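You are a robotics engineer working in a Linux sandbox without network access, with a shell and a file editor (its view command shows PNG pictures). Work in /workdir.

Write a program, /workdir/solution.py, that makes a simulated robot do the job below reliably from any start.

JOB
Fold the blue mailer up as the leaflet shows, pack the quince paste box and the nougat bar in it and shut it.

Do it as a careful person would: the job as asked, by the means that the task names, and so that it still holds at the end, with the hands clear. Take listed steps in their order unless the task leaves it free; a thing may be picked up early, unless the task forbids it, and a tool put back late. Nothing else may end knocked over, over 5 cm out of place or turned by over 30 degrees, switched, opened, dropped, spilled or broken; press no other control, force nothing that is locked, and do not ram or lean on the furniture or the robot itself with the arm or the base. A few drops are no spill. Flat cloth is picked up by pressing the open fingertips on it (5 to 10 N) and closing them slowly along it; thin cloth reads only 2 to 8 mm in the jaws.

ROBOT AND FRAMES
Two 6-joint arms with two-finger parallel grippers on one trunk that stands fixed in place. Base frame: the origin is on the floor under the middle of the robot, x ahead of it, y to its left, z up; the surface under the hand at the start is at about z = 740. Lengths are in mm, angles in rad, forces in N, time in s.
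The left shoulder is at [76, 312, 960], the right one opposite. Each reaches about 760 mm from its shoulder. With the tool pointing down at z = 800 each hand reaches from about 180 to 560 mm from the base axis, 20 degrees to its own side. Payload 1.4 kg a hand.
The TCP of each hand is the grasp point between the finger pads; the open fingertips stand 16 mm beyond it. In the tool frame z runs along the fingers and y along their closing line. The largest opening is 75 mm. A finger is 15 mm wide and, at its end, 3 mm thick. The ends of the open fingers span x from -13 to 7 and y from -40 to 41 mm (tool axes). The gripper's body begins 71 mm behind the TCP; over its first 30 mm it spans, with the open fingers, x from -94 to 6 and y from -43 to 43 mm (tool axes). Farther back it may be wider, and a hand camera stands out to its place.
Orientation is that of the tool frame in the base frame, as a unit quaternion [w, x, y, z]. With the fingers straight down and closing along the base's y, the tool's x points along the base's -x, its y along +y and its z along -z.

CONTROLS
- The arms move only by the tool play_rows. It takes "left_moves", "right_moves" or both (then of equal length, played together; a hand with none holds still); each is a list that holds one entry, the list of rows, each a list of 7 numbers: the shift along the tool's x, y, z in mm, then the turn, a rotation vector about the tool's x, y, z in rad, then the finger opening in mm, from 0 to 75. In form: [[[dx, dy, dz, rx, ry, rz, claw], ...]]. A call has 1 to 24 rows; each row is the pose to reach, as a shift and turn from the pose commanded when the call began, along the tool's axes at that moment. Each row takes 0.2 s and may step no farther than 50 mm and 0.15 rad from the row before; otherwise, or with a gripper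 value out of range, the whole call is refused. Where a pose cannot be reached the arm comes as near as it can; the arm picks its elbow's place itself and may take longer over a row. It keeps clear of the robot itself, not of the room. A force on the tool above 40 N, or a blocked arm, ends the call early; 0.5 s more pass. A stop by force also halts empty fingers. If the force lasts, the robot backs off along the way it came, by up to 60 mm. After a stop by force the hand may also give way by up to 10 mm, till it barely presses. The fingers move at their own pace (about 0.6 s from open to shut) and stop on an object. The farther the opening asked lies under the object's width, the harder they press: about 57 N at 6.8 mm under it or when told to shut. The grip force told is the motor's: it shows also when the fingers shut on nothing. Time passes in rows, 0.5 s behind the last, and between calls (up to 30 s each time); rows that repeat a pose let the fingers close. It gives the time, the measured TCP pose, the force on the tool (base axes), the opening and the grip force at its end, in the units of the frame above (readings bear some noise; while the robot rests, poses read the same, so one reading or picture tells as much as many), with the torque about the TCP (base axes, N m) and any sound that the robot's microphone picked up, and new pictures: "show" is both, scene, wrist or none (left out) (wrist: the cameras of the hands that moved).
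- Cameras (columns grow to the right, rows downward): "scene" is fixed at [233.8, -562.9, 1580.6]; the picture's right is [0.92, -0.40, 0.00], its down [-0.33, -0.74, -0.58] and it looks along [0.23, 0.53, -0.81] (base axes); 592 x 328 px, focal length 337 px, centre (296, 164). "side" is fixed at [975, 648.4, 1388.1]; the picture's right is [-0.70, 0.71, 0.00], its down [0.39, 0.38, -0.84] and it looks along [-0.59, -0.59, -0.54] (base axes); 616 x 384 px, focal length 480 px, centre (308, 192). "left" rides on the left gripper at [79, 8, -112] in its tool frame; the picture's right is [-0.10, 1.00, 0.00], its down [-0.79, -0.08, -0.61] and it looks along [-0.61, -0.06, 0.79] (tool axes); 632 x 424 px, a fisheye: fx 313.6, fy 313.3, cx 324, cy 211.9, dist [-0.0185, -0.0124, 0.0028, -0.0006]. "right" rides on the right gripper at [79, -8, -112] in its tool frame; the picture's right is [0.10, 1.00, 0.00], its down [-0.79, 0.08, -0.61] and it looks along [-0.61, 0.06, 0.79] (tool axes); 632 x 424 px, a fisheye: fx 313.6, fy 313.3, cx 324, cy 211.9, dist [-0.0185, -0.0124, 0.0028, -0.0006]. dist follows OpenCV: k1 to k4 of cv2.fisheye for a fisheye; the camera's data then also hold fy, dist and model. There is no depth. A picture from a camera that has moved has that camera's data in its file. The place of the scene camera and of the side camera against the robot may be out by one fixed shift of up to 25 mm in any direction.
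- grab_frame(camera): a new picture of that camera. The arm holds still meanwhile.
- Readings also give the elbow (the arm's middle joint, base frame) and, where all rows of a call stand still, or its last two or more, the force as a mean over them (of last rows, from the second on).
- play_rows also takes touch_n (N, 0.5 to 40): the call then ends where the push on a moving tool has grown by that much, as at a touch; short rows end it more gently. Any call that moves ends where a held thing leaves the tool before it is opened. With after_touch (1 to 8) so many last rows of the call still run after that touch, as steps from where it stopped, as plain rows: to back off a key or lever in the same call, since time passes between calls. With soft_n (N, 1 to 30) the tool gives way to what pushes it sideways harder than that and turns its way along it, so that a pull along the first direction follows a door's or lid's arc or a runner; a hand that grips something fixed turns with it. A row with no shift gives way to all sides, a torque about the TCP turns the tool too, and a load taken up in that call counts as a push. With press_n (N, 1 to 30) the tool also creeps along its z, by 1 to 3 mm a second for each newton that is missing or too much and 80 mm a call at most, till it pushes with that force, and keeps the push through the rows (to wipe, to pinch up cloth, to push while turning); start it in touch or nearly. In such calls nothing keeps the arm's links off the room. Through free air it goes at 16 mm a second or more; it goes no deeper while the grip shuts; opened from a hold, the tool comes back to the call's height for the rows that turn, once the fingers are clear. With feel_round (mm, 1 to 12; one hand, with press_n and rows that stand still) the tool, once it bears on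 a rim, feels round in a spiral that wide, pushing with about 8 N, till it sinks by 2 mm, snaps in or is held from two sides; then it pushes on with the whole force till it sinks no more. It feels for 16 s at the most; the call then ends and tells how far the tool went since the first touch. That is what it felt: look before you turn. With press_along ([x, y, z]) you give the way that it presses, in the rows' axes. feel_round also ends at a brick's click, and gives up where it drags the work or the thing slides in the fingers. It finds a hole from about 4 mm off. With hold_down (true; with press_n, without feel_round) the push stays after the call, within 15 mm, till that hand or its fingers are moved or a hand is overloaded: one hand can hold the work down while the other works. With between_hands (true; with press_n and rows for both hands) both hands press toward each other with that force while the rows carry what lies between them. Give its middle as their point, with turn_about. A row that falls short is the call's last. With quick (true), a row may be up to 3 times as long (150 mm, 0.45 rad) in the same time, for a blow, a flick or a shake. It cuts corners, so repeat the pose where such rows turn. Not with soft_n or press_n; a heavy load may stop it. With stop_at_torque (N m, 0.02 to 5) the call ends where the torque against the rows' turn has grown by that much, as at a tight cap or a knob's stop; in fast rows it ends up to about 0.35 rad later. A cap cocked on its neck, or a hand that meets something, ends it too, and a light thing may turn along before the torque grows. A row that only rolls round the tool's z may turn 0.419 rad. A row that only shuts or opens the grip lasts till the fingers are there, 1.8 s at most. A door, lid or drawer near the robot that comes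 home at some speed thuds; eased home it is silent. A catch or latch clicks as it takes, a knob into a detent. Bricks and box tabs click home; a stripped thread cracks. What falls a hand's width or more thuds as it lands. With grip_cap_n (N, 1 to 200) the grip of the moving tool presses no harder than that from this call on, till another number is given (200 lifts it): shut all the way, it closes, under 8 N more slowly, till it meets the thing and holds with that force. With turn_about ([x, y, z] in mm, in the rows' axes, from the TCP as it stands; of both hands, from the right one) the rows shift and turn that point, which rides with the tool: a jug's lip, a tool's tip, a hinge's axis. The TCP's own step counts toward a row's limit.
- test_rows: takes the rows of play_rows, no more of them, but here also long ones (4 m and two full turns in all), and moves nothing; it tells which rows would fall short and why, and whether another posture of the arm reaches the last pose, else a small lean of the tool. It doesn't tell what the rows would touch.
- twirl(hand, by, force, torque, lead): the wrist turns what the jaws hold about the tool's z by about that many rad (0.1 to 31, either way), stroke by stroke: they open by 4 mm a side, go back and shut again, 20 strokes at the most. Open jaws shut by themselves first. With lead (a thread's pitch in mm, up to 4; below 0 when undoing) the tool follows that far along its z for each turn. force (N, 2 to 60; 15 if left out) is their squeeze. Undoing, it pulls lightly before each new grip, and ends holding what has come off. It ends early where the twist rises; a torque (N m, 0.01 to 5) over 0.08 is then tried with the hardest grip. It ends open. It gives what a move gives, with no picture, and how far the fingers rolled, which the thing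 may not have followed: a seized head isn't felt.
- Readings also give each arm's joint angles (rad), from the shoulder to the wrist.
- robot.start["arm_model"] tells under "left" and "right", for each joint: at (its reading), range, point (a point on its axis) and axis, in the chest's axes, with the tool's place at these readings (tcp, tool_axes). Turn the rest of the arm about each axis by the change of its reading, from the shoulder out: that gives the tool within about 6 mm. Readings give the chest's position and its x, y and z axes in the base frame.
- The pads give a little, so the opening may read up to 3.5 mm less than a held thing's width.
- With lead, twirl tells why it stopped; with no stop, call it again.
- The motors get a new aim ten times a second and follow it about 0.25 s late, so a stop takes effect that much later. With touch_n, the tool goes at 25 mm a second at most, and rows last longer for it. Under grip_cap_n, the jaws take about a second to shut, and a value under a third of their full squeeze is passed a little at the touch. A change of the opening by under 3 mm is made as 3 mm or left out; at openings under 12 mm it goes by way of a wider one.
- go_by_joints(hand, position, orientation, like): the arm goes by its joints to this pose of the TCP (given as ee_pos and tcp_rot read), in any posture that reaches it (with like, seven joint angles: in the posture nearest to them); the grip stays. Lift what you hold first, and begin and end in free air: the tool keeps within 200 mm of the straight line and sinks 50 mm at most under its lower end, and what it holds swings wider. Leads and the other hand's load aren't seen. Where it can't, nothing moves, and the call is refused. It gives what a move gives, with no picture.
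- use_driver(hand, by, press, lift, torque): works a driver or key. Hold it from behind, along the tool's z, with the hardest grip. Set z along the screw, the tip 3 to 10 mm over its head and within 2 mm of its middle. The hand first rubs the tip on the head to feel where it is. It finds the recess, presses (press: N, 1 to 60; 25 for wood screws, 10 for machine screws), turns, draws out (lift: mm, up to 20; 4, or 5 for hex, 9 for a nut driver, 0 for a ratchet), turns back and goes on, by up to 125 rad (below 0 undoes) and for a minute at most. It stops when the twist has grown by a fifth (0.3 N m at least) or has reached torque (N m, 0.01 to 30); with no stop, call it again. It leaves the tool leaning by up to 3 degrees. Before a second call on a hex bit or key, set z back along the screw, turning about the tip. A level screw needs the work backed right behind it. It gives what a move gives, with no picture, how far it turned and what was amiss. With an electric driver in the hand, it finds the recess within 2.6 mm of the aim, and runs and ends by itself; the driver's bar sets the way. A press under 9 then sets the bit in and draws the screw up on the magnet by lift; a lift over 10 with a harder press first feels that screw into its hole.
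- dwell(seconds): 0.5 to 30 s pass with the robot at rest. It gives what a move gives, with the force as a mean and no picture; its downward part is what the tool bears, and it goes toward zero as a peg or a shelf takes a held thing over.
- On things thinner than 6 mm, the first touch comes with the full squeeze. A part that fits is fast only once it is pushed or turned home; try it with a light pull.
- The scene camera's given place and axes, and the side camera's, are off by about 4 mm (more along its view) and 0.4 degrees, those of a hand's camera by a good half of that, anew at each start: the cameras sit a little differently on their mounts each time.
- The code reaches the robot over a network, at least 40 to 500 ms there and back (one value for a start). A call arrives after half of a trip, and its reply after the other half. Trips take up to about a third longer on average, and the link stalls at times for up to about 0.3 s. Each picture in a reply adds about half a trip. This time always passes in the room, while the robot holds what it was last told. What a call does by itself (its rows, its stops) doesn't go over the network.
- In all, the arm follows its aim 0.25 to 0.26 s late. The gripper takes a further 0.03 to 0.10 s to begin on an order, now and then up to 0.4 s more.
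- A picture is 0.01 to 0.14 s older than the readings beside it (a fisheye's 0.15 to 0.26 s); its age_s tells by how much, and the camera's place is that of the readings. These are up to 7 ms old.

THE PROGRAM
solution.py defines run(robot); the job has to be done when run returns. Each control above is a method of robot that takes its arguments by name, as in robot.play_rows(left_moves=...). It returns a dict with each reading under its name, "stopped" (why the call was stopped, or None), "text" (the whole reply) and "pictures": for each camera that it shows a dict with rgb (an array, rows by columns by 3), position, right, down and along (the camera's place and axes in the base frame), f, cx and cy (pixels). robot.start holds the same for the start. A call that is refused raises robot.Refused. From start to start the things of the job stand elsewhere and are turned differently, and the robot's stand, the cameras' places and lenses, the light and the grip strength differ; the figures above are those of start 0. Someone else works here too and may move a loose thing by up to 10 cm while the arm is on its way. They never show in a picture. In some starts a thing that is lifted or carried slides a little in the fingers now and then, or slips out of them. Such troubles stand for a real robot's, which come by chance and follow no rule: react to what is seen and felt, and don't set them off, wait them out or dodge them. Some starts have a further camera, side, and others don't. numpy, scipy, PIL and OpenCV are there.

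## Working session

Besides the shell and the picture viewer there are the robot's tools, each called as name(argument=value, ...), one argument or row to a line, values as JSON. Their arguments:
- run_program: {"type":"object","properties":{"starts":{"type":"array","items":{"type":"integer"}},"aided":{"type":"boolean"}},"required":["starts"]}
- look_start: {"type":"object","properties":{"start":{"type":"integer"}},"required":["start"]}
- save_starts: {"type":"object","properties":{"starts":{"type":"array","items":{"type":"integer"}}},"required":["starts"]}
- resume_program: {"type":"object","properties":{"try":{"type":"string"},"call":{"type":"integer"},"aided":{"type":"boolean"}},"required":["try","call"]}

Start 0 reads:
t: 0.0
left_ee_pos: [258.0, 470.7, 1012.2]
left_tcp_rot: [0.0, -0.006, 1.0, 0.001]
left_contact_force: [0.1, 0.0, 1.1]
left_ft_torque: [-0.01, -0.02, -0.01]
left_opening: 75.0
left_finger_force: 0.1
left_joint angles: [-0.614, 0.098, 0.0, 1.597, 1.447, 1.573, -0.602]
left_elbow: [96.9, 325.9, 1223.0]
right_ee_pos: [252.1, -97.7, 1001.3]
right_tcp_rot: [-0.004, -0.005, 1.0, 0.003]
right_contact_force: [0.0, 0.0, -0.9]
right_ft_torque: [-0.01, 0.01, 0.03]
right_opening: 75.0
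right_finger_force: 0.1
right_joint angles: [0.705, 0.154, 0.0, 1.576, 1.414, 1.56, 0.695]
right_elbow: [106.3, -261.1, 1221.0]
chest position: [-0.1, -0.0, 960.0]
chest axes: [[1.0, -0.0004, 0.0], [0.0004, 1.0, 0.0], [0.0, 0.0, 1.0]]
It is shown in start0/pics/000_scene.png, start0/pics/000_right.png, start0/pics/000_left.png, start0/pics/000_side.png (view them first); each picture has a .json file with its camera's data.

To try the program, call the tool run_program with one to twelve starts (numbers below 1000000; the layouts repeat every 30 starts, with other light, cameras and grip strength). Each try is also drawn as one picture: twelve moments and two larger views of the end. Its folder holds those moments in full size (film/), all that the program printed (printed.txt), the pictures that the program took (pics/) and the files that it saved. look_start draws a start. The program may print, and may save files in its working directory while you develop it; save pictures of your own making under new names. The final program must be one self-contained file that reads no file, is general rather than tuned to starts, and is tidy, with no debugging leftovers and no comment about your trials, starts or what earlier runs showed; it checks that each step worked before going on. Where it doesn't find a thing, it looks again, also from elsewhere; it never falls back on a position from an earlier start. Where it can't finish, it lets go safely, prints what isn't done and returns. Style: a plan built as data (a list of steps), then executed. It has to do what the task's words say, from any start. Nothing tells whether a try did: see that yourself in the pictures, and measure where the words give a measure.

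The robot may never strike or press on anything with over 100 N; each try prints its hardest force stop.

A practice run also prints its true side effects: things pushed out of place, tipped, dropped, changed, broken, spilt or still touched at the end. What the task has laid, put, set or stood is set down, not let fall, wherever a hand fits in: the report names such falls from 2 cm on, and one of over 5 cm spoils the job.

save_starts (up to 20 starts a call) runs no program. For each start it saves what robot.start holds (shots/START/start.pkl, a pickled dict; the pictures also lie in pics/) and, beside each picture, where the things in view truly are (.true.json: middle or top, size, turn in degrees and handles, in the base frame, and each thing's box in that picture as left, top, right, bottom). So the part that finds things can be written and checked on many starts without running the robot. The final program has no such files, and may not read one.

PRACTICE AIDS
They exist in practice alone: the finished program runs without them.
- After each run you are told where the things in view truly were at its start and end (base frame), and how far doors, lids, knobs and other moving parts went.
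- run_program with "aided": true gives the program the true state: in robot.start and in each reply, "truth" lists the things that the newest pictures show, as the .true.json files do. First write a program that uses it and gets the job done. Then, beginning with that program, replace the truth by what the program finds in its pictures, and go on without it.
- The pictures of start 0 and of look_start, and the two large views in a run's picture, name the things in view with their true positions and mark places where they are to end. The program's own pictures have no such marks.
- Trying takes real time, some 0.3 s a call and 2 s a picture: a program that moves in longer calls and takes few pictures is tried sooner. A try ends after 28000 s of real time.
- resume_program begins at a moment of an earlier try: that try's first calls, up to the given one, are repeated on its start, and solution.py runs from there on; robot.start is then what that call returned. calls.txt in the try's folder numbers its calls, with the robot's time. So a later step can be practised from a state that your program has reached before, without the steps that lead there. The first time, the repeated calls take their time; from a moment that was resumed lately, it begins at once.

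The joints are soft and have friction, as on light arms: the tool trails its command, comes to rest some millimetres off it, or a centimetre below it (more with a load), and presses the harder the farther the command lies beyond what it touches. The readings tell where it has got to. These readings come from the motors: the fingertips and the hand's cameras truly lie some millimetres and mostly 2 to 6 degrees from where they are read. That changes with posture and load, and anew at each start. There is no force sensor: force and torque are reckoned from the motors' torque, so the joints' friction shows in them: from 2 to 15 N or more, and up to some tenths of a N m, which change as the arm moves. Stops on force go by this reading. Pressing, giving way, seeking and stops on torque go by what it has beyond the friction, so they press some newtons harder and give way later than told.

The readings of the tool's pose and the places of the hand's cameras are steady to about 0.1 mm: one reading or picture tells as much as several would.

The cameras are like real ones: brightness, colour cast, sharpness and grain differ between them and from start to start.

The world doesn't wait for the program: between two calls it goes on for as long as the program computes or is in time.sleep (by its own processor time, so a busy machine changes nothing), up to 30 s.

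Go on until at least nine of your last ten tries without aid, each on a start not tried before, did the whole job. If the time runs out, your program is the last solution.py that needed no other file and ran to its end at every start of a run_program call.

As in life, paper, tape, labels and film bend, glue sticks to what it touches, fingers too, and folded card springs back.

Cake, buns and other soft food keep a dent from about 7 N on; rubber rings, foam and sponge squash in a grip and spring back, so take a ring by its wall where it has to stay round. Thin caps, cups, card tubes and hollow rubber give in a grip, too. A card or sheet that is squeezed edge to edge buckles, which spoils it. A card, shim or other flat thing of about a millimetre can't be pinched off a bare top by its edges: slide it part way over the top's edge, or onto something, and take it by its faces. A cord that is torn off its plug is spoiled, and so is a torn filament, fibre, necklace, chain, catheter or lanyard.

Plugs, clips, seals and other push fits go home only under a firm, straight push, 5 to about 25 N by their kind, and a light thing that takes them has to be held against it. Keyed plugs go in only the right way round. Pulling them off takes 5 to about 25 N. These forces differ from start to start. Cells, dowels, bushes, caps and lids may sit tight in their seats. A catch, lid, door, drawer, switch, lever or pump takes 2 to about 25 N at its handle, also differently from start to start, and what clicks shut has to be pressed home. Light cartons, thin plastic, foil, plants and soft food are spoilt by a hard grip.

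```bash
cd /workdir && ls -laR . | head -50 && cat start0/pics/*.json; nproc; free -g; python3 -c "import cv2, scipy, numpy; print(cv2.__version__, scipy.__version__, numpy.__version__)"
```

```text
.:
total 16
drwxr-xr-x  4 agent agent 4096 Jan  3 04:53 .
drwxr-xr-x 22 root  root  4096 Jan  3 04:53 ..
drwxr-xr-x  2 agent agent 4096 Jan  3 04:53 pics
drwxr-xr-x  3 agent agent 4096 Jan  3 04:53 start0

./pics:
total 8
drwxr-xr-x 2 agent agent 4096 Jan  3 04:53 .
drwxr-xr-x 4 agent agent 4096 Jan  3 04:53 ..

./start0:
total 12
drwxr-xr-x 3 agent agent 4096 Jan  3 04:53 .
drwxr-xr-x 4 agent agent 4096 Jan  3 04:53 ..
drwxr-xr-x 2 agent agent 4096 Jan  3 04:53 pics

./start0/pics:
total 1380
drwxr-xr-x 2 agent agent   4096 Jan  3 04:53 .
drwxr-xr-x 3 agent agent   4096 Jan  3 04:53 ..
-rw-r--r-- 1 agent agent    274 Jan  1  1970 000_left.json
-rw-r--r-- 1 agent agent 348849 Jan  1  1970 000_left.png
-rw-r--r-- 1 agent agent    274 Jan  1  1970 000_right.json
-rw-r--r-- 1 agent agent 406635 Jan  1  1970 000_right.png
-rw-r--r-- 1 agent agent    196 Jan  1  1970 000_scene.json
-rw-r--r-- 1 agent agent 272737 Jan  1  1970 000_scene.png
-rw-r--r-- 1 agent agent    194 Jan  1  1970 000_side.json
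-rw-r--r-- 1 agent agent 352052 Jan  1  1970 000_side.png
{"position": [179.2, 476.9, 1124.6], "right": [0.0831, 0.9966, 0.003], "down": [0.7882, -0.0675, 0.6116], "along": [0.6098, -0.0485, -0.7911], "f": 313.6, "cx": 324.0, "cy": 211.9, "fy": 313.3, "dist": [-0.0185, -0.0124, 0.0028, -0.0006], "model": "fisheye", "age_s": 0.196}{"position": [173.8, -106.5, 1113.1], "right": [-0.1102, 0.9939, 0.0077], "down": [0.7905, 0.083, 0.6068], "along": [0.6025, 0.0729, -0.7949], "f": 313.6, "cx": 324.0, "cy": 211.9, "fy": 313.3, "dist": [-0.0185, -0.0124, 0.0028, -0.0006], "model": "fisheye", "age_s": 0.228}{"position": [233.8, -562.9, 1580.6], "right": [0.9151, -0.4033, 0.0], "down": [-0.3281, -0.7445, -0.5815], "along": [0.2345, 0.5321, -0.8136], "f": 336.9, "cx": 296.0, "cy": 164.0, "age_s": 0.14}{"position": [975.0, 648.4, 1388.1], "right": [-0.7048, 0.7094, 0.0], "down": [0.3865, 0.3839, -0.8386], "along": [-0.595, -0.591, -0.5447], "f": 480.1, "cx": 308.0, "cy": 192.0, "age_s": 0.131}2
               total        used        free      shared  buff/cache   available
Mem:               3           0           3           0           0           3
Swap:              0           0           0
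4.12.0 1.16.1 2.3.5
```

View /workdir/start0/pics/000_scene.png

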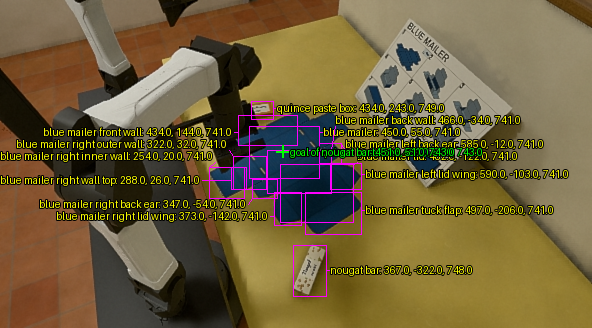

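View /workdir/start0/pics/000_right.png

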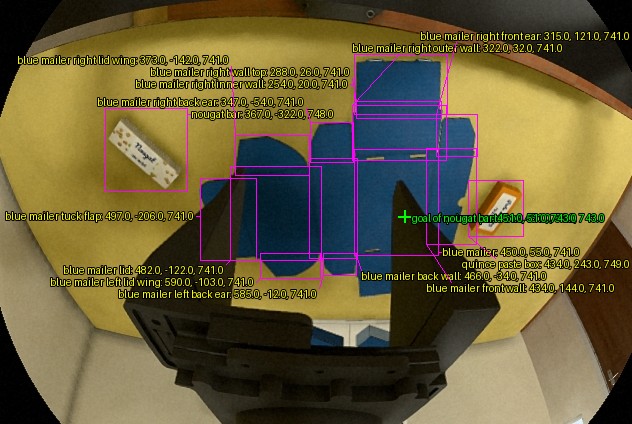

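View /workdir/start0/pics/000_left.png

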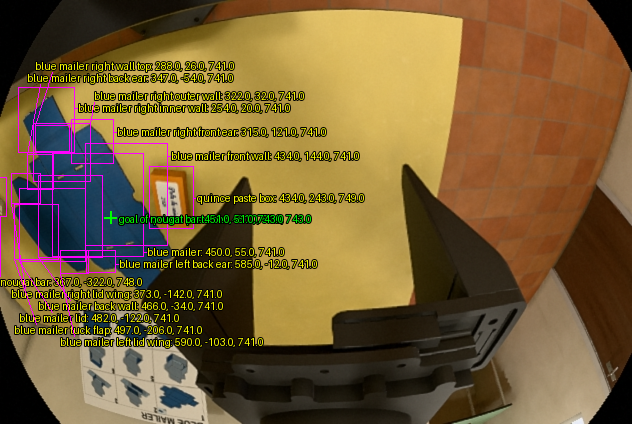

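View /workdir/start0/pics/000_side.png

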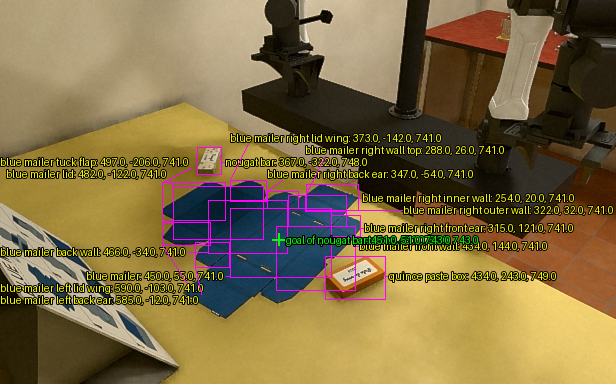

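save_starts(
  starts=[0,1,2,3,4,5,6,7,8,9,10,11,12,13,14,15,16,17,18,19],
)

```text
shots/0: start.pkl, pics/000_scene.true.json, pics/000_right.true.json, pics/000_left.true.json, pics/000_side.true.json
shots/1: start.pkl, pics/000_scene.true.json, pics/000_right.true.json, pics/000_left.true.json, pics/000_side.true.json
shots/2: start.pkl, pics/000_scene.true.json, pics/000_right.true.json, pics/000_left.true.json, pics/000_side.true.json
shots/3: start.pkl, pics/000_scene.true.json, pics/000_right.true.json, pics/000_left.true.json, pics/000_side.true.json
shots/4: start.pkl, pics/000_scene.true.json, pics/000_right.true.json, pics/000_left.true.json, pics/000_side.true.json
shots/5: start.pkl, pics/000_scene.true.json, pics/000_right.true.json, pics/000_left.true.json, pics/000_side.true.json
shots/6: start.pkl, pics/000_scene.true.json, pics/000_right.true.json, pics/000_left.true.json, pics/000_side.true.json
shots/7: start.pkl, pics/000_scene.true.json, pics/000_right.true.json, pics/000_left.true.json, pics/000_side.true.json
shots/8: start.pkl, pics/000_scene.true.json, pics/000_right.true.json, pics/000_left.true.json, pics/000_side.true.json
shots/9: start.pkl, pics/000_scene.true.json, pics/000_right.true.json, pics/000_left.true.json, pics/000_side.true.json
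shots/10: start.pkl, pics/000_scene.true.json, pics/000_right.true.json, pics/000_left.true.json, pics/000_side.true.json
shots/11: start.pkl, pics/000_scene.true.json, pics/000_right.true.json, pics/000_left.true.json, pics/000_side.true.json
shots/12: start.pkl, pics/000_scene.true.json, pics/000_right.true.json, pics/000_left.true.json, pics/000_side.true.json
shots/13: start.pkl, pics/000_scene.true.json, pics/000_right.true.json, pics/000_left.true.json, pics/000_side.true.json
shots/14: start.pkl, pics/000_scene.true.json, pics/000_right.true.json, pics/000_left.true.json, pics/000_side.true.json
shots/15: start.pkl, pics/000_scene.true.json, pics/000_right.true.json, pics/000_left.true.json, pics/000_side.true.json
shots/16: start.pkl, pics/000_scene.true.json, pics/000_right.true.json, pics/000_left.true.json, pics/000_side.true.json
shots/17: start.pkl, pics/000_scene.true.json, pics/000_right.true.json, pics/000_left.true.json, pics/000_side.true.json
shots/18: start.pkl, pics/000_scene.true.json, pics/000_right.true.json, pics/000_left.true.json, pics/000_side.true.json
shots/19: start.pkl, pics/000_scene.true.json, pics/000_right.true.json, pics/000_left.true.json, pics/000_side.true.json
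```

save_starts(
  starts=[20,21,22,23,24,25,26,27,28,29],
)

```text
shots/20: start.pkl, pics/000_scene.true.json, pics/000_right.true.json, pics/000_left.true.json, pics/000_side.true.json
shots/21: start.pkl, pics/000_scene.true.json, pics/000_right.true.json, pics/000_left.true.json, pics/000_side.true.json
shots/22: start.pkl, pics/000_scene.true.json, pics/000_right.true.json, pics/000_left.true.json, pics/000_side.true.json
shots/23: start.pkl, pics/000_scene.true.json, pics/000_right.true.json, pics/000_left.true.json, pics/000_side.true.json
shots/24: start.pkl, pics/000_scene.true.json, pics/000_right.true.json, pics/000_left.true.json, pics/000_side.true.json
shots/25: start.pkl, pics/000_scene.true.json, pics/000_right.true.json, pics/000_left.true.json, pics/000_side.true.json
shots/26: start.pkl, pics/000_scene.true.json, pics/000_right.true.json, pics/000_left.true.json, pics/000_side.true.json
shots/27: start.pkl, pics/000_scene.true.json, pics/000_right.true.json, pics/000_left.true.json, pics/000_side.true.json
shots/28: start.pkl, pics/000_scene.true.json, pics/000_right.true.json, pics/000_left.true.json, pics/000_side.true.json
shots/29: start.pkl, pics/000_scene.true.json, pics/000_right.true.json, pics/000_left.true.json, pics/000_side.true.json
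```

```bash
cd /workdir && ls shots/0 shots/0/pics && cat shots/0/pics/000_scene.true.json && python3 -c "
import pickle
s=pickle.load(open('shots/0/start.pkl','rb'))
for k,v in s.items():
    if k=='pictures':
        for c,p in v.items(): print(c,{a:(b if a!='rgb' else b.shape) for a,b in p.items()})
    else: print(k,v)
"
```

```text
shots/0:
pics
start.pkl

shots/0/pics:
000_left.json
000_left.png
000_left.true.json
000_right.json
000_right.png
000_right.true.json
000_scene.json
000_scene.png
000_scene.true.json
000_side.json
000_side.png
000_side.true.json
{"time_s": 0.0, "things": [{"name": "blue mailer", "centre": [450.0, 55.0, 741.0], "size": [196.0, 118.0, 3.0], "yaw": -170.0, "tilt": 0, "foot_top_z": [740.0, 743.0], "box": [249, 126, 319, 178]}, {"name": "quince paste box", "centre": [434.0, 243.0, 749.0], "size": [100.0, 55.0, 19.0], "yaw": -12.0, "tilt": 0, "foot_top_z": [740.0, 759.0], "box": [251, 101, 273, 119]}, {"name": "blue mailer inside", "top": [451.0, 51.0, 743.0], "size": [152.0, 91.0], "yaw": -170.0}, {"name": "nougat bar", "centre": [367.0, -322.0, 748.0], "size": [120.0, 40.0, 17.0], "yaw": 44.0, "tilt": 0, "foot_top_z": [740.0, 757.0], "box": [293, 245, 326, 296]}, {"name": "blue mailer right back ear", "centre": [347.0, -54.0, 741.0], "handles": [[325.0, -54.0, 741.0]], "moves": "turns", "axis": [-0.18, 0.98, 0.0], "pivot": [373.0, -52.0, 741.0], "now": 0.0, "shut_open": [90.0, 0.0], "box": [252, 179, 277, 198]}, {"name": "blue mailer right inner wall", "centre": [254.0, 20.0, 741.0], "handles": [[231.0, 16.0, 741.0]], "moves": "turns", "axis": [-0.18, 0.98, 0.0], "pivot": [285.0, 25.0, 741.0], "now": 0.0, "shut_open": [90.0, 0.0], "box": [209, 167, 244, 198]}, {"name": "blue mailer right wall top", "centre": [288.0, 26.0, 741.0], "moves": "turns",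 "axis": [-0.18, 0.98, 0.0], "pivot": [291.0, 26.0, 741.0], "now": 0.0, "shut_open": [90.0, 0.0], "box": [231, 167, 246, 189]}, {"name": "blue mailer right lid wing", "centre": [373.0, -142.0, 741.0], "handles": [[353.0, -158.0, 741.0]], "moves": "turns", "axis": [-0.18, 0.98, 0.0], "pivot": [396.0, -136.0, 741.0], "now": 0.0, "shut_open": [90.0, 0.0], "box": [274, 192, 301, 225]}, {"name": "blue mailer right outer wall", "centre": [322.0, 32.0, 741.0], "moves": "turns", "axis": [-0.18, 0.98, 0.0], "pivot": [353.0, 37.0, 741.0], "now": -0.0, "shut_open": [90.0, 0.0], "box": [233, 156, 266, 189]}, {"name": "blue mailer right front ear", "centre": [315.0, 121.0, 741.0], "handles": [[295.0, 114.0, 741.0]], "moves": "turns", "axis": [-0.18, 0.98, 0.0], "pivot": [340.0, 128.0, 741.0], "now": -0.0, "shut_open": [90.0, 0.0]}, {"name": "blue mailer back wall", "centre": [466.0, -34.0, 741.0], "moves": "turns", "axis": [-0.98, -0.18, 0.0], "pivot": [460.0, -3.0, 741.0], "now": -0.0, "shut_open": [90.0, 0.0], "box": [267, 150, 331, 193]}, {"name": "blue mailer lid", "centre": [482.0, -122.0, 741.0], "moves": "turns", "axis": [-0.98, -0.18, 0.0], "pivot": [472.0, -65.0, 741.0], "now": -0.0, "shut_open": [90.0, 0.0], "box": [280, 164, 353, 222]}, {"name": "blue mailer tuck flap", "centre": [497.0, -206.0, 741.0], "handles": [[500.0, -225.0, 741.0]], "moves": "turns", "axis": [-0.98, -0.18, 0.0], "pivot": [492.0, -178.0, 741.0], "now": -0.0, "shut_open": [90.0, 0.0], "box": [305, 192, 361, 234]}, {"name": "blue mailer front wall", "centre": [434.0, 144.0, 741.0], "moves": "turns", "axis": [0.98, 0.18, 0.0], "pivot": [440.0, 113.0, 741.0], "now": 0.0, "shut_open": [90.0, 0.0], "box": [238, 115, 297, 145]}, {"name": "blue mailer left lid wing", "centre": [590.0, -103.0, 741.0], "handles":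 [[615.0, -111.0, 741.0]], "moves": "turns", "axis": [0.18, -0.98, 0.0], "pivot": [567.0, -105.0, 741.0], "now": 0.0, "shut_open": [90.0, 0.0], "box": [330, 163, 361, 189]}, {"name": "blue mailer left back ear", "centre": [585.0, -12.0, 741.0], "handles": [[605.0, -4.0, 741.0]], "moves": "turns", "axis": [0.18, -0.98, 0.0], "pivot": [560.0, -18.0, 741.0], "now": 0.0, "shut_open": [90.0, 0.0], "box": [319, 143, 341, 163]}]}stopped None
text t: 0.0
left_ee_pos: [258.0, 470.7, 1012.2]
left_tcp_rot: [0.0, -0.006, 1.0, 0.001]
left_contact_force: [0.1, 0.0, 1.1]
left_ft_torque: [-0.01, -0.02, -0.01]
left_opening: 75.0
left_finger_force: 0.1
left_joint angles: [-0.614, 0.098, 0.0, 1.597, 1.447, 1.573, -0.602]
left_elbow: [96.9, 325.9, 1223.0]
right_ee_pos: [252.1, -97.7, 1001.3]
right_tcp_rot: [-0.004, -0.005, 1.0, 0.003]
right_contact_force: [0.0, 0.0, -0.9]
right_ft_torque: [-0.01, 0.01, 0.03]
right_opening: 75.0
right_finger_force: 0.1
right_joint angles: [0.705, 0.154, 0.0, 1.576, 1.414, 1.56, 0.695]
right_elbow: [106.3, -261.1, 1221.0]
chest position: [-0.1, -0.0, 960.0]
chest axes: [[1.0, -0.0004, 0.0], [0.0004, 1.0, 0.0], [0.0, 0.0, 1.0]]
t 0.0
left_ee_pos [258.0, 470.7, 1012.2]
left_tcp_rot [0.0, -0.006, 1.0, 0.001]
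left_contact_force [0.1, 0.0, 1.1]
left_ft_torque [-0.01, -0.02, -0.01]
left_opening 75.0
left_finger_force 0.1
left_joint angles [-0.614, 0.098, 0.0, 1.597, 1.447, 1.573, -0.602]
left_elbow [96.9, 325.9, 1223.0]
right_ee_pos [252.1, -97.7, 1001.3]
right_tcp_rot [-0.004, -0.005, 1.0, 0.003]
right_contact_force [0.0, 0.0, -0.9]
right_ft_torque [-0.01, 0.01, 0.03]
right_opening 75.0
right_finger_force 0.1
right_joint angles [0.705, 0.154, 0.0, 1.576, 1.414, 1.56, 0.695]
right_elbow [106.3, -261.1, 1221.0]
chest position [-0.1, -0.0, 960.0]
chest axes [[1.0, -0.0004, 0.0], [0.0004, 1.0, 0.0], [0.0, 0.0, 1.0]]
scene {'position': array([ 233.8, -562.9, 1580.6]), 'right': array([ 0.9151, -0.4033,  0.    ]), 'down': array([-0.3281, -0.7445, -0.5815]), 'along': array([ 0.2345,  0.5321, -0.8136]), 'f': 336.9, 'cx': 296.0, 'cy': 164.0, 'age_s': 0.14, 'rgb': (328, 592, 3)}
right {'position': array([ 173.8, -106.5, 1113.1]), 'right': array([-0.1102,  0.9939,  0.0077]), 'down': array([0.7905, 0.083 , 0.6068]), 'along': array([ 0.6025,  0.0729, -0.7949]), 'f': 313.6, 'cx': 324.0, 'cy': 211.9, 'fy': 313.3, 'dist': array([-0.0185, -0.0124,  0.0028, -0.0006]), 'model': 'fisheye', 'age_s': 0.228, 'rgb': (424, 632, 3)}
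left {'position': array([ 179.2,  476.9, 1124.6]), 'right': array([0.0831, 0.9966, 0.003 ]), 'down': array([ 0.7882, -0.0675,  0.6116]), 'along': array([ 0.6098, -0.0485, -0.7911]), 'f': 313.6, 'cx': 324.0, 'cy': 211.9, 'fy': 313.3, 'dist': array([-0.0185, -0.0124,  0.0028, -0.0006]), 'model': 'fisheye', 'age_s': 0.196, 'rgb': (424, 632, 3)}
side {'position': array([ 975. ,  648.4, 1388.1]), 'right': array([-0.7048,  0.7094,  0.    ]), 'down': array([ 0.3865,  0.3839, -0.8386]), 'along': array([-0.595 , -0.591 , -0.5447]), 'f': 480.1, 'cx': 308.0, 'cy': 192.0, 'age_s': 0.131, 'rgb': (384, 616, 3)}
arm_model {'left': {'at': [-0.61505, 0.09721, 0.0, 1.59645, 1.44723, 1.57307, -0.60196], 'range': [[-2.58309, 3.01942], [-1.53589, 2.05949], [0.0, 0.0], [0.03491, 3.05433], [-1.53589, 1.53589], [0.03491, 3.10669], [-2.05949, 2.05949]], 'point': [[60.0, 300.0, -40.9], [76.3, 311.5, 0.0], [76.3, 311.5, 0.0], [97.3, 326.3, 262.8], [301.9, 470.8, 292.3], [334.2, 493.7, 218.3], [301.9, 471.0, 183.0]], 'axis': [[0.0, 0.0, -1.0], [-0.577, 0.8168, 0.0], [0.0, 0.0, 0.0], [-0.577, 0.8168, 0.0], [-0.577, 0.8168, 0.0], [0.8168, 0.577, 0.0008], [0.0007, -0.0023, 1.0]], 'slides': [False, False, False, False, False, False, False], 'tcp': [257.8, 470.7, 52.0], 'tool_axes': [[-0.9999, -0.0131, 0.0006], [-0.0131, 0.9999, 0.0023], [-0.0007, 0.0023, -1.0]]}, 'right': {'at': [0.70511, 0.15341, 0.0, 1.57638, 1.41354, 1.56102, 0.69377], 'range': [[-2.58309, 3.01942], [-1.53589, 2.05949], [0.0, 0.0], [0.03491, 3.05433], [-1.53589, 1.53589], [0.03491, 3.10669], [-2.05949, 2.05949]], 'point': [[60.0, -300.0, -40.9], [75.2, -287.0, 0.0], [75.2, -287.0, 0.0], [106.0, -260.9, 260.9], [297.4, -97.9, 281.3], [327.4, -72.4, 207.3], [297.1, -97.8, 172.0]], 'axis': [[0.0, 0.0, 1.0], [-0.6481, 0.7616, 0.0], [0.0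, 0.0, 0.0], [-0.6481, 0.7616, 0.0], [-0.6481, 0.7616, 0.0], [-0.7616, -0.6481, 0.0017], [-0.0076, 0.0063, -1.0]], 'slides': [False, False, False, False, False, False, False], 'tcp': [252.1, -97.5, 41.4], 'tool_axes': [[-0.9999, -0.0112, 0.0076], [-0.0112, 0.9999, 0.0064], [-0.0076, 0.0063, -1.0]]}}
```

```bash
cd /workdir && mkdir -p dev && cat > dev/summ.py <<'E'
import json,glob,pickle
for s in range(30):
    T={}
    for f in glob.glob(f'shots/{s}/pics/*.true.json'):
        for t in json.load(open(f))['things']: T[t['name']]=t
    st=pickle.load(open(f'shots/{s}/start.pkl','rb'))
    print(s,[k for k in st if isinstance(st[k],dict) and 'rgb' in st[k]], 'pictures' in st, st['scene']['position'], st['left_ee_pos'],st['right_ee_pos'], st['chest position'])
    for n,t in T.items():
        if 'size' in t: print('    ',n,t.get('centre',t.get('top')),t['size'],t['yaw'],t.get('foot_top_z'))
E
python3 dev/summ.py
```

```text
Traceback (most recent call last):
  File "/workdir/dev/summ.py", line 7, in <module>
    print(s,[k for k in st if isinstance(st[k],dict) and 'rgb' in st[k]], 'pictures' in st, st['scene']['position'], st['left_ee_pos'],st['right_ee_pos'], st['chest position'])
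                                                                                            ~~^^^^^^^^^
KeyError: 'scene'
```

```bash
cd /workdir && python3 -c "
from PIL import Image
for k,cam in enumerate(['scene']):
  for b in range(2):
    W=Image.new('RGB',(592*3,328*4))
    for i in range(12):
        im=Image.open(f'shots/{b*12+i}/pics/000_{cam}.png'); print(im.size,end=' ')
        W.paste(im,((i%3)*592,(i//3)*328))
    W.save(f'dev/m_{cam}{b}.png')
"
```

```text
(592, 328) (592, 328) (592, 328) (592, 328) (592, 328) (592, 328) (592, 328) (592, 328) (592, 328) (592, 328) (592, 328) (592, 328) (592, 328) (592, 328) (592, 328) (592, 328) (592, 328) (592, 328) (592, 328) (592, 328) (592, 328) (592, 328) (592, 328) (592, 328) 
```

View /workdir/dev/m_scene0.png

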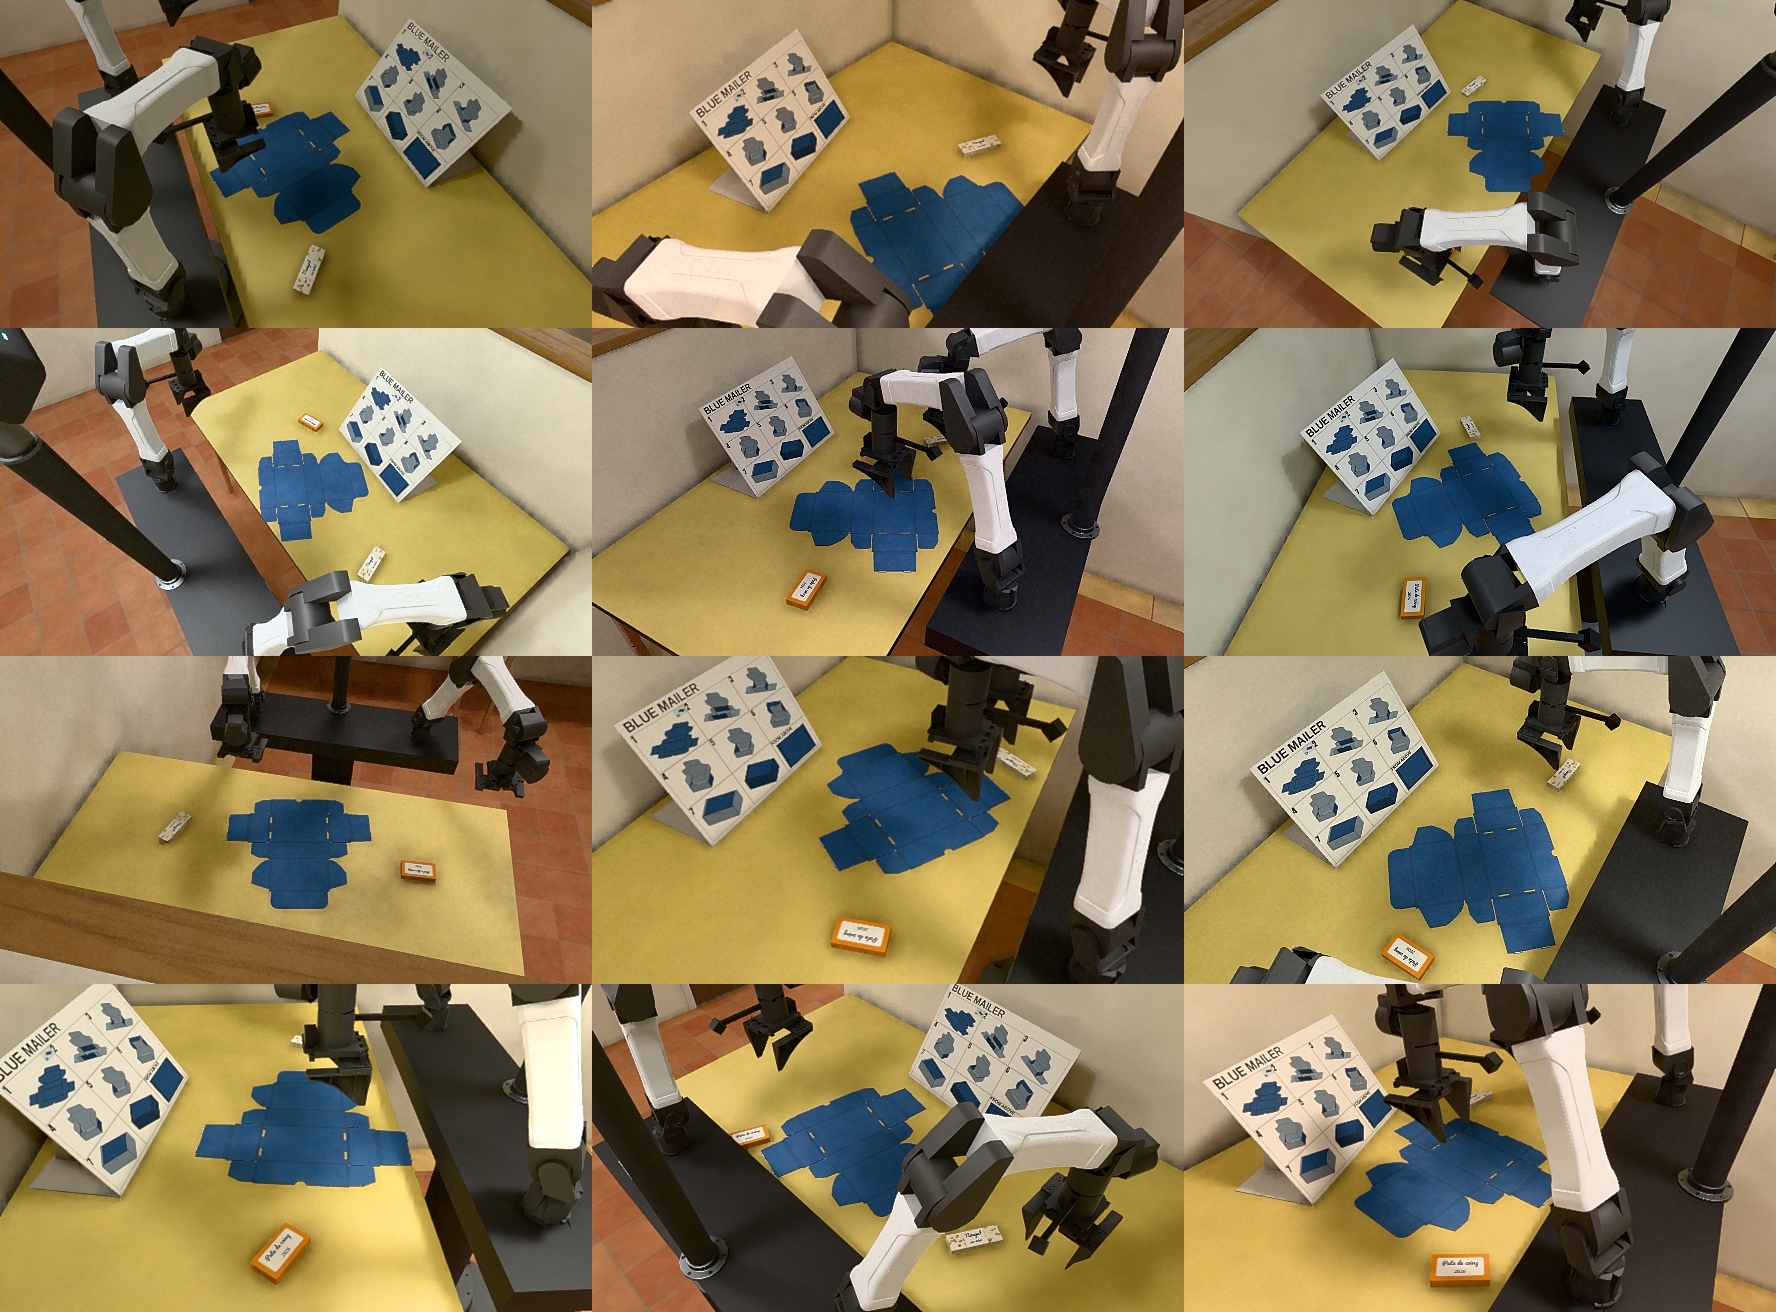

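```bash
cd /workdir && cat > dev/summ.py <<'E'
import json,glob,pickle
for s in range(30):
    T={}
    for f in glob.glob(f'shots/{s}/pics/*.true.json'):
        for t in json.load(open(f))['things']: T[t['name']]=t
    st=pickle.load(open(f'shots/{s}/start.pkl','rb'))
    P=st['pictures']
    print(s,list(P), P['scene']['position'],P['scene']['f'], st['left_ee_pos'],st['right_ee_pos'], st['chest position'])
    print('    ',' | '.join(f"{n[:6]} {t.get('centre',t.get('top'))} {t['size']} {t['yaw']}" for n,t in T.items() if 'size' in t and 'inside' not in n))
E
python3 dev/summ.py; python3 - <<'E'
import json,glob
import numpy as np
for s in (6,3):
    T={}
    for f in glob.glob(f'/workdir/shots/{s}/pics/*.true.json'):
        for t in json.load(open(f))['things']: T[t['name']]=t
    m=T['blue mailer'];a=np.radians(m['yaw']);R=np.array([[np.cos(a),-np.sin(a),0],[np.sin(a),np.cos(a),0],[0,0,1]]);c=np.array(m['centre'])
    L=lambda p:np.round((np.array(p)-c)@R,1)
    for n,t in T.items():
        if 'pivot' in t: print(n,'c',L(t['centre']),'piv',L(t['pivot']),'ax',np.round(np.array(t['axis'])@R,2),[L(h) for h in t.get('handles',[])],t['now'],t['shut_open'])
        else: print(t)
E
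```

```text
0 ['scene', 'right', 'left', 'side'] [ 233.8 -562.9 1580.6] 336.9 [258.0, 470.7, 1012.2] [252.1, -97.7, 1001.3] [-0.1, -0.0, 960.0]
     blue m [450.0, 55.0, 741.0] [196.0, 118.0, 3.0] -170.0 | quince [434.0, 243.0, 749.0] [100.0, 55.0, 19.0] -12.0 | nougat [367.0, -322.0, 748.0] [120.0, 40.0, 17.0] 44.0
1 ['scene', 'right', 'left', 'side'] [ -33.4  437.4 1611.3] 450.6 [295.6, 404.4, 949.3] [211.5, -508.8, 1014.9] [-0.1, 0.0, 960.0]
     blue m [333.0, -92.0, 741.0] [196.0, 118.0, 3.0] 155.0 | quince [546.0, 231.0, 749.0] [100.0, 55.0, 19.0] 92.0 | nougat [397.0, -467.0, 748.0] [120.0, 40.0, 17.0] -118.0
2 ['scene', 'right', 'left', 'side'] [ 173.1  487.5 1713.6] 289.6 [280.3, 437.4, 949.1] [297.2, -553.2, 953.4] [0.0, 0.0, 960.0]
     blue m [427.0, -142.0, 741.0] [196.0, 118.0, 3.0] 31.0 | quince [370.0, 394.0, 749.0] [100.0, 55.0, 19.0] 3.0 | nougat [637.0, -241.0, 748.0] [120.0, 40.0, 17.0] -102.0
3 ['scene', 'right', 'left', 'side'] [  96.2 -414.6 1699.3] 296.1 [233.0, 494.1, 973.3] [357.3, -473.2, 952.6] [0.0, 0.1, 960.1]
     blue m [446.0, 126.0, 741.0] [196.0, 118.0, 3.0] -119.0 | quince [703.0, 348.0, 749.0] [100.0, 55.0, 19.0] 107.0 | nougat [488.0, -286.0, 748.0] [120.0, 40.0, 17.0] 19.0
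4 ['scene', 'right', 'left', 'side'] [ -31.1  923.4 1615.8] 450.6 [359.0, 163.2, 950.6] [310.9, -106.6, 951.5] [0.2, 0.1, 959.9]
     blue m [436.0, 46.0, 741.0] [196.0, 118.0, 3.0] -62.0 | quince [482.0, 404.0, 749.0] [100.0, 55.0, 19.0] 97.0 | nougat [464.0, -362.0, 748.0] [120.0, 40.0, 17.0] 47.0
5 ['scene', 'right', 'left', 'side'] [ 398.5  665.4 1569. ] 350.9 [346.4, 496.7, 949.6] [298.7, -144.8, 1001.7] [-0.0, -0.0, 959.9]
     blue m [432.0, -64.0, 741.0] [196.0, 118.0, 3.0] -61.0 | quince [590.0, 311.0, 749.0] [100.0, 55.0, 19.0] 98.0 | nougat [522.0, -364.0, 748.0] [120.0, 40.0, 17.0] -65.0
6 ['scene', 'right', 'left', 'side'] [1348.   144.  1886.4] 450.6 [344.8, 498.9, 953.2] [373.8, -221.6, 950.8] [-0.1, 0.1, 960.2]
     blue m [458.0, -44.0, 741.0] [196.0, 118.0, 3.0] -78.0 | quince [552.0, 338.0, 749.0] [100.0, 55.0, 19.0] -85.0 | nougat [547.0, -433.0, 748.0] [120.0, 40.0, 17.0] -18.0
7 ['scene', 'right', 'left', 'side'] [ 191.1  703.5 1488.5] 448.7 [305.0, 130.6, 1005.8] [310.8, -114.5, 951.0] [0.0, 0.1, 960.0]
     blue m [460.0, 19.0, 741.0] [196.0, 118.0, 3.0] -123.0 | quince [420.0, 352.0, 749.0] [100.0, 55.0, 19.0] 16.0 | nougat [326.0, -270.0, 748.0] [120.0, 40.0, 17.0] -24.0
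8 ['scene', 'right', 'left', 'side'] [ 124.2  398.3 1652.1] 427.3 [298.7, 396.5, 974.5] [348.2, -316.0, 950.3] [0.0, -0.0, 960.0]
     blue m [371.0, -117.0, 741.0] [196.0, 118.0, 3.0] -48.0 | quince [433.0, 206.0, 749.0] [100.0, 55.0, 19.0] 0.0 | nougat [375.0, -447.0, 748.0] [120.0, 40.0, 17.0] 84.0
9 ['scene', 'right', 'left', 'side'] [ 467.3  693.9 1371.5] 417.8 [320.6, 88.9, 952.1] [311.9, -536.0, 951.3] [-0.1, -0.1, 960.0]
     blue m [410.0, 9.0, 741.0] [196.0, 118.0, 3.0] 174.0 | quince [464.0, 289.0, 749.0] [100.0, 55.0, 19.0] -127.0 | nougat [363.0, -418.0, 748.0] [120.0, 40.0, 17.0] 153.0
10 ['scene', 'right', 'left', 'side'] [-102.2 -520.8 1632.9] 450.6 [311.0, 244.6, 998.4] [364.7, -461.6, 949.5] [0.1, 0.2, 960.2]
     blue m [440.0, 145.0, 741.0] [196.0, 118.0, 3.0] 167.0 | quince [231.0, 300.0, 749.0] [100.0, 55.0, 19.0] -24.0 | nougat [402.0, -314.0, 748.0] [120.0, 40.0, 17.0] -32.0
11 ['scene', 'right', 'left', 'side'] [  30.4  660.4 1320.6] 400.4 [357.8, 163.1, 951.2] [315.9, -99.5, 970.5] [0.1, 0.0, 960.0]
     blue m [439.0, -15.0, 741.0] [196.0, 118.0, 3.0] -10.0 | quince [276.0, 295.0, 749.0] [100.0, 55.0, 19.0] -149.0 | nougat [572.0, -251.0, 748.0] [120.0, 40.0, 17.0] -101.0
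12 ['scene', 'right', 'left', 'side'] [ 392.8  722.6 1554. ] 450.6 [331.7, 514.1, 951.5] [347.5, -182.7, 950.5] [0.1, 0.0, 960.1]
     blue m [533.0, -36.0, 741.0] [196.0, 118.0, 3.0] 67.0 | quince [668.0, 288.0, 749.0] [100.0, 55.0, 19.0] 173.0 | nougat [401.0, -265.0, 748.0] [120.0, 40.0, 17.0] -29.0
13 ['scene', 'right', 'left', 'side'] [ 265.7 -604.4 1672.3] 408.4 [307.6, 123.6, 951.2] [312.4, -541.0, 951.5] [0.1, 0.0, 960.1]
     blue m [440.0, -37.0, 741.0] [196.0, 118.0, 3.0] -93.0 | quince [431.0, 290.0, 749.0] [100.0, 55.0, 19.0] 40.0 | nougat [467.0, -312.0, 748.0] [120.0, 40.0, 17.0] 39.0
14 ['scene', 'right', 'left', 'side'] [ 115.4  716.3 1371.4] 450.6 [354.2, 245.2, 972.1] [320.5, -83.6, 950.9] [-0.1, 0.0, 960.1]
     blue m [353.0, 51.0, 741.0] [196.0, 118.0, 3.0] -74.0 | quince [445.0, 317.0, 749.0] [100.0, 55.0, 19.0] 69.0 | nougat [506.0, -240.0, 748.0] [120.0, 40.0, 17.0] -2.0
15 ['scene', 'right', 'left', 'side'] [1151.9 -352.5 1435.1] 450.6 [287.2, 429.2, 975.5] [287.8, -563.4, 952.8] [-0.1, 0.1, 960.1]
     blue m [357.0, -80.0, 741.0] [196.0, 118.0, 3.0] 29.0 | quince [548.0, 297.0, 749.0] [100.0, 55.0, 19.0] 90.0 | nougat [489.0, -389.0, 748.0] [120.0, 40.0, 17.0] 1.0
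16 ['scene', 'right', 'left', 'side'] [ 918.   -10.7 1582. ] 406.4 [305.8, 135.6, 951.3] [299.5, -145.4, 973.0] [-0.2, -0.0, 960.3]
     blue m [424.0, -21.0, 741.0] [196.0, 118.0, 3.0] 125.0 | quince [489.0, 293.0, 749.0] [100.0, 55.0, 19.0] -2.0 | nougat [443.0, -344.0, 748.0] [120.0, 40.0, 17.0] -128.0
17 ['scene', 'right', 'left', 'side'] [1065.2  199.7 1498.5] 339.9 [320.3, 403.7, 950.6] [268.5, 13.9, 952.0] [0.0, 0.2, 959.9]
     blue m [484.0, 207.0, 741.0] [196.0, 118.0, 3.0] -178.0 | quince [440.0, 415.0, 749.0] [100.0, 55.0, 19.0] 44.0 | nougat [232.0, 36.0, 748.0] [120.0, 40.0, 17.0] -92.0
18 ['scene', 'right', 'left', 'side'] [  35.2  589.4 1346.3] 449.3 [255.3, 102.9, 1008.9] [339.2, -200.4, 978.3] [0.2, -0.2, 960.0]
     blue m [434.0, -27.0, 741.0] [196.0, 118.0, 3.0] -138.0 | quince [481.0, 300.0, 749.0] [100.0, 55.0, 19.0] 3.0 | nougat [400.0, -316.0, 748.0] [120.0, 40.0, 17.0] 111.0
19 ['scene', 'right', 'left', 'side'] [  77.9  714.7 1444. ] 432.3 [312.9, 238.9, 949.5] [270.0, -26.8, 975.8] [0.2, -0.0, 960.0]
     blue m [440.0, 105.0, 741.0] [196.0, 118.0, 3.0] -27.0 | quince [286.0, 338.0, 749.0] [100.0, 55.0, 19.0] -7.0 | nougat [379.0, -235.0, 748.0] [120.0, 40.0, 17.0] -46.0
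20 ['scene', 'right', 'left', 'side'] [ 252.6 1040.1 1793.4] 450.6 [268.9, 577.9, 951.2] [367.7, -458.2, 950.5] [-0.1, 0.1, 960.1]
     blue m [466.0, 150.0, 741.0] [196.0, 118.0, 3.0] -143.0 | quince [589.0, 392.0, 749.0] [100.0, 55.0, 19.0] -113.0 | nougat [429.0, -284.0, 748.0] [120.0, 40.0, 17.0] 94.0
21 ['scene', 'right', 'left', 'side'] [1028.6 -206.3 1623.9] 344.8 [239.4, 493.4, 1000.3] [283.9, -431.4, 987.3] [-0.0, 0.0, 960.0]
     blue m [379.0, 64.0, 741.0] [196.0, 118.0, 3.0] -89.0 | quince [605.0, 323.0, 749.0] [100.0, 55.0, 19.0] 151.0 | nougat [626.0, -172.0, 748.0] [120.0, 40.0, 17.0] 110.0
22 ['scene', 'right', 'left', 'side'] [ 219.9  605.7 1423.4] 450.6 [269.8, 37.3, 953.0] [340.5, -196.0, 950.3] [-0.2, -0.0, 960.0]
     blue m [451.0, -90.0, 741.0] [196.0, 118.0, 3.0] -45.0 | quince [420.0, 171.0, 749.0] [100.0, 55.0, 19.0] 92.0 | nougat [299.0, -350.0, 748.0] [120.0, 40.0, 17.0] 133.0
23 ['scene', 'right', 'left', 'side'] [ 948.5 -536.  1428.4] 399.1 [256.4, 473.1, 995.4] [311.6, -113.6, 987.0] [0.1, 0.0, 960.0]
     blue m [435.0, 40.0, 741.0] [196.0, 118.0, 3.0] -165.0 | quince [593.0, 258.0, 749.0] [100.0, 55.0, 19.0] -168.0 | nougat [388.0, -265.0, 748.0] [120.0, 40.0, 17.0] -94.0
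24 ['scene', 'right', 'left', 'side'] [ 844.8  791.7 1425.1] 408.4 [305.0, 549.4, 951.2] [323.4, -74.7, 950.0] [-0.2, -0.0, 960.0]
     blue m [427.0, 46.0, 741.0] [196.0, 118.0, 3.0] -111.0 | quince [568.0, 336.0, 749.0] [100.0, 55.0, 19.0] -138.0 | nougat [484.0, -269.0, 748.0] [120.0, 40.0, 17.0] 175.0
25 ['scene', 'right', 'left', 'side'] [1060.7  143.5 1438.3] 415.7 [368.1, 257.6, 949.4] [297.8, -400.4, 986.2] [-0.1, -0.0, 959.9]
     blue m [297.0, 87.0, 741.0] [196.0, 118.0, 3.0] -68.0 | quince [282.0, 394.0, 749.0] [100.0, 55.0, 19.0] 164.0 | nougat [528.0, -173.0, 748.0] [120.0, 40.0, 17.0] -73.0
26 ['scene', 'right', 'left', 'side'] [ -14.3  989.2 1565.1] 450.6 [267.9, 457.2, 1017.1] [313.3, -105.5, 950.8] [-0.1, -0.0, 960.0]
     blue m [427.0, -43.0, 741.0] [196.0, 118.0, 3.0] 26.0 | quince [502.0, 350.0, 749.0] [100.0, 55.0, 19.0] 71.0 | nougat [488.0, -278.0, 748.0] [120.0, 40.0, 17.0] -97.0
27 ['scene', 'right', 'left', 'side'] [ 154.8  643.8 1683.8] 378.9 [241.7, 598.7, 952.2] [381.3, -429.1, 950.7] [0.2, -0.0, 959.9]
     blue m [456.0, 166.0, 741.0] [196.0, 118.0, 3.0] -57.0 | quince [524.0, 519.0, 749.0] [100.0, 55.0, 19.0] -50.0 | nougat [654.0, -172.0, 748.0] [120.0, 40.0, 17.0] -153.0
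28 ['scene', 'right', 'left', 'side'] [-147.4 1192.4 1974.5] 450.6 [326.8, 224.0, 950.2] [320.7, -84.5, 950.6] [-0.0, 0.1, 960.0]
     blue m [383.0, 80.0, 741.0] [196.0, 118.0, 3.0] -141.0 | quince [336.0, 350.0, 749.0] [100.0, 55.0, 19.0] 175.0 | nougat [236.0, -208.0, 748.0] [120.0, 40.0, 17.0] 151.0
29 ['scene', 'right', 'left', 'side'] [ 136.3 -483.1 1641.1] 338.9 [328.1, 220.4, 950.4] [357.4, -473.0, 950.8] [-0.1, -0.1, 960.0]
     blue m [403.0, 125.0, 741.0] [196.0, 118.0, 3.0] -157.0 | quince [447.0, 319.0, 749.0] [100.0, 55.0, 19.0] -147.0 | nougat [371.0, -337.0, 748.0] [120.0, 40.0, 17.0] -73.0
{'name': 'blue mailer', 'centre': [458.0, -44.0, 741.0], 'size': [196.0, 118.0, 3.0], 'yaw': -78.0, 'tilt': 0, 'foot_top_z': [740.0, 743.0], 'box': [22, 168, 93, 252]}
{'name': 'quince paste box', 'centre': [552.0, 338.0, 749.0], 'size': [100.0, 55.0, 19.0], 'yaw': -85.0, 'tilt': 0, 'foot_top_z': [740.0, 759.0], 'box': [253, 226, 276, 265]}
{'name': 'blue mailer inside', 'top': [462.0, -44.0, 743.0], 'size': [152.0, 91.0], 'yaw': -78.0}
{'name': 'nougat bar', 'centre': [547.0, -433.0, 748.0], 'size': [120.0, 40.0, 17.0], 'yaw': -18.0, 'tilt': 0, 'foot_top_z': [740.0, 757.0], 'box': [-7, 234, 18, 272]}
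blue mailer right front ear c [121.1 -89.1   0. ] piv [ 95.  -91.8   0. ] ax [ 0. -1.  0.] [array([142.3, -85.5,   0. ])] -0.0 [90.0, 0.0]
blue mailer right wall top c [165.5  -0.4   0. ] piv [161.4  -0.6   0. ] ax [ 0. -1.  0.] [] 0.0 [90.0, 0.0]
blue mailer right outer wall c [130.8  -0.2   0. ] piv [99.  -0.6  0. ] ax [ 0. -1.  0.] [] -0.0 [90.0, 0.0]
blue mailer right inner wall c [199.3  -0.4   0. ] piv [ 1.687e+02 -1.000e-01  0.000e+00] ax [ 0. -1.  0.] [array([222.8,  -0.3,   0. ])] 0.0 [90.0, 0.0]
blue mailer front wall c [  0.1 -91.    0. ] piv [  0.7 -59.4   0. ] ax [-1. -0.  0.] [] 0.0 [90.0, 0.0]
blue mailer right back ear c [122.1  88.6   0. ] piv [95.  91.2  0. ] ax [ 0. -1.  0.] [array([142.6,  84.2,   0. ])] 0.0 [90.0, 0.0]
blue mailer back wall c [ 0.7 89.8  0. ] piv [ 0.1 58.2  0. ] ax [1. 0. 0.] [] -0.0 [90.0, 0.0]
blue mailer left front ear c [-121.3  -89.7    0. ] piv [-94.1 -91.4   0. ] ax [-0.  1.  0.] [array([-141.8,  -85.4,    0. ])] -0.0 [90.0, 0.0]
blue mailer right lid wing c [110.8 179.9   0. ] piv [ 87.8 177.6   0. ] ax [ 0. -1.  0.] [array([133.7, 191.4,   0. ])] 0.0 [90.0, 0.0]
blue mailer left outer wall c [-129.8   -0.     0. ] piv [-98.3  -0.6   0. ] ax [-0.  1.  0.] [] -0.0 [90.0, 0.0]
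blue mailer lid c [  0.2 178.9   0. ] piv [  0.3 121.6   0. ] ax [1. 0. 0.] [] -0.0 [90.0, 0.0]
blue mailer left wall top c [-164.6    0.2    0. ] piv [-160.6   -0.6    0. ] ax [-0.  1.  0.] [] 0.0 [90.0, 0.0]
{'name': 'blue mailer', 'centre': [446.0, 126.0, 741.0], 'size': [196.0, 118.0, 3.0], 'yaw': -119.0, 'tilt': 0, 'foot_top_z': [740.0, 743.0], 'box': [85, 195, 184, 279]}
{'name': 'quince paste box', 'centre': [703.0, 348.0, 749.0], 'size': [100.0, 55.0, 19.0], 'yaw': 107.0, 'tilt': 0, 'foot_top_z': [740.0, 759.0], 'box': [254, 323, 302, 346]}
{'name': 'blue mailer inside', 'top': [449.0, 124.0, 743.0], 'size': [152.0, 91.0], 'yaw': -119.0}
{'name': 'nougat bar', 'centre': [488.0, -286.0, 748.0], 'size': [120.0, 40.0, 17.0], 'yaw': 19.0, 'tilt': 0, 'foot_top_z': [740.0, 757.0], 'box': [12, 235, 46, 279]}
blue mailer left front ear c [-120.6  -89.7    0. ] piv [-94.1 -92.2   0. ] ax [-0.01  1.    0.  ] [array([-141.8,  -86.6,    0. ])] -0.0 [90.0, 0.0]
blue mailer front wall c [  0.7 -89.9   0. ] piv [  0.7 -59.1   0. ] ax [-1.   -0.01  0.  ] [] 0.0 [90.0, 0.0]
blue mailer left inner wall c [-199.1   -1.8    0. ] piv [-168.2   -1.8    0. ] ax [-0.01  1.    0.  ] [array([-221.9,   -1.8,    0. ])] 0.0 [90.0, 0.0]
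blue mailer left wall top c [-165.1   -1.2    0. ] piv [-161.5   -1.5    0. ] ax [-0.01  1.    0.  ] [] 0.0 [90.0, 0.0]
blue mailer left outer wall c [-129.8   -1.     0. ] piv [-98.   -0.6   0. ] ax [-0.01  1.    0.  ] [] -0.0 [90.0, 0.0]
```

```bash
cd /workdir && pip list 2>/dev/null; which gcc g++ cc; python3 -V; python3 -c "
from PIL import Image
im=Image.open('shots/9/pics/000_scene.png').crop((0,0,200,220)).resize((800,880),Image.LANCZOS)
im2=Image.open('shots/7/pics/000_scene.png').crop((20,0,240,200)).resize((880,800),Image.LANCZOS)
W=Image.new('RGB',(1680,880));W.paste(im,(0,0));W.paste(im2,(800,0));W.save('dev/leaf.png')"
```

```text
Python 3.13.15which: no gcc in (/usr/local/sbin:/usr/local/bin:/usr/sbin:/usr/bin:/sbin:/bin)
which: no g++ in (/usr/local/sbin:/usr/local/bin:/usr/sbin:/usr/bin:/sbin:/bin)
which: no cc in (/usr/local/sbin:/usr/local/bin:/usr/sbin:/usr/bin:/sbin:/bin)
```

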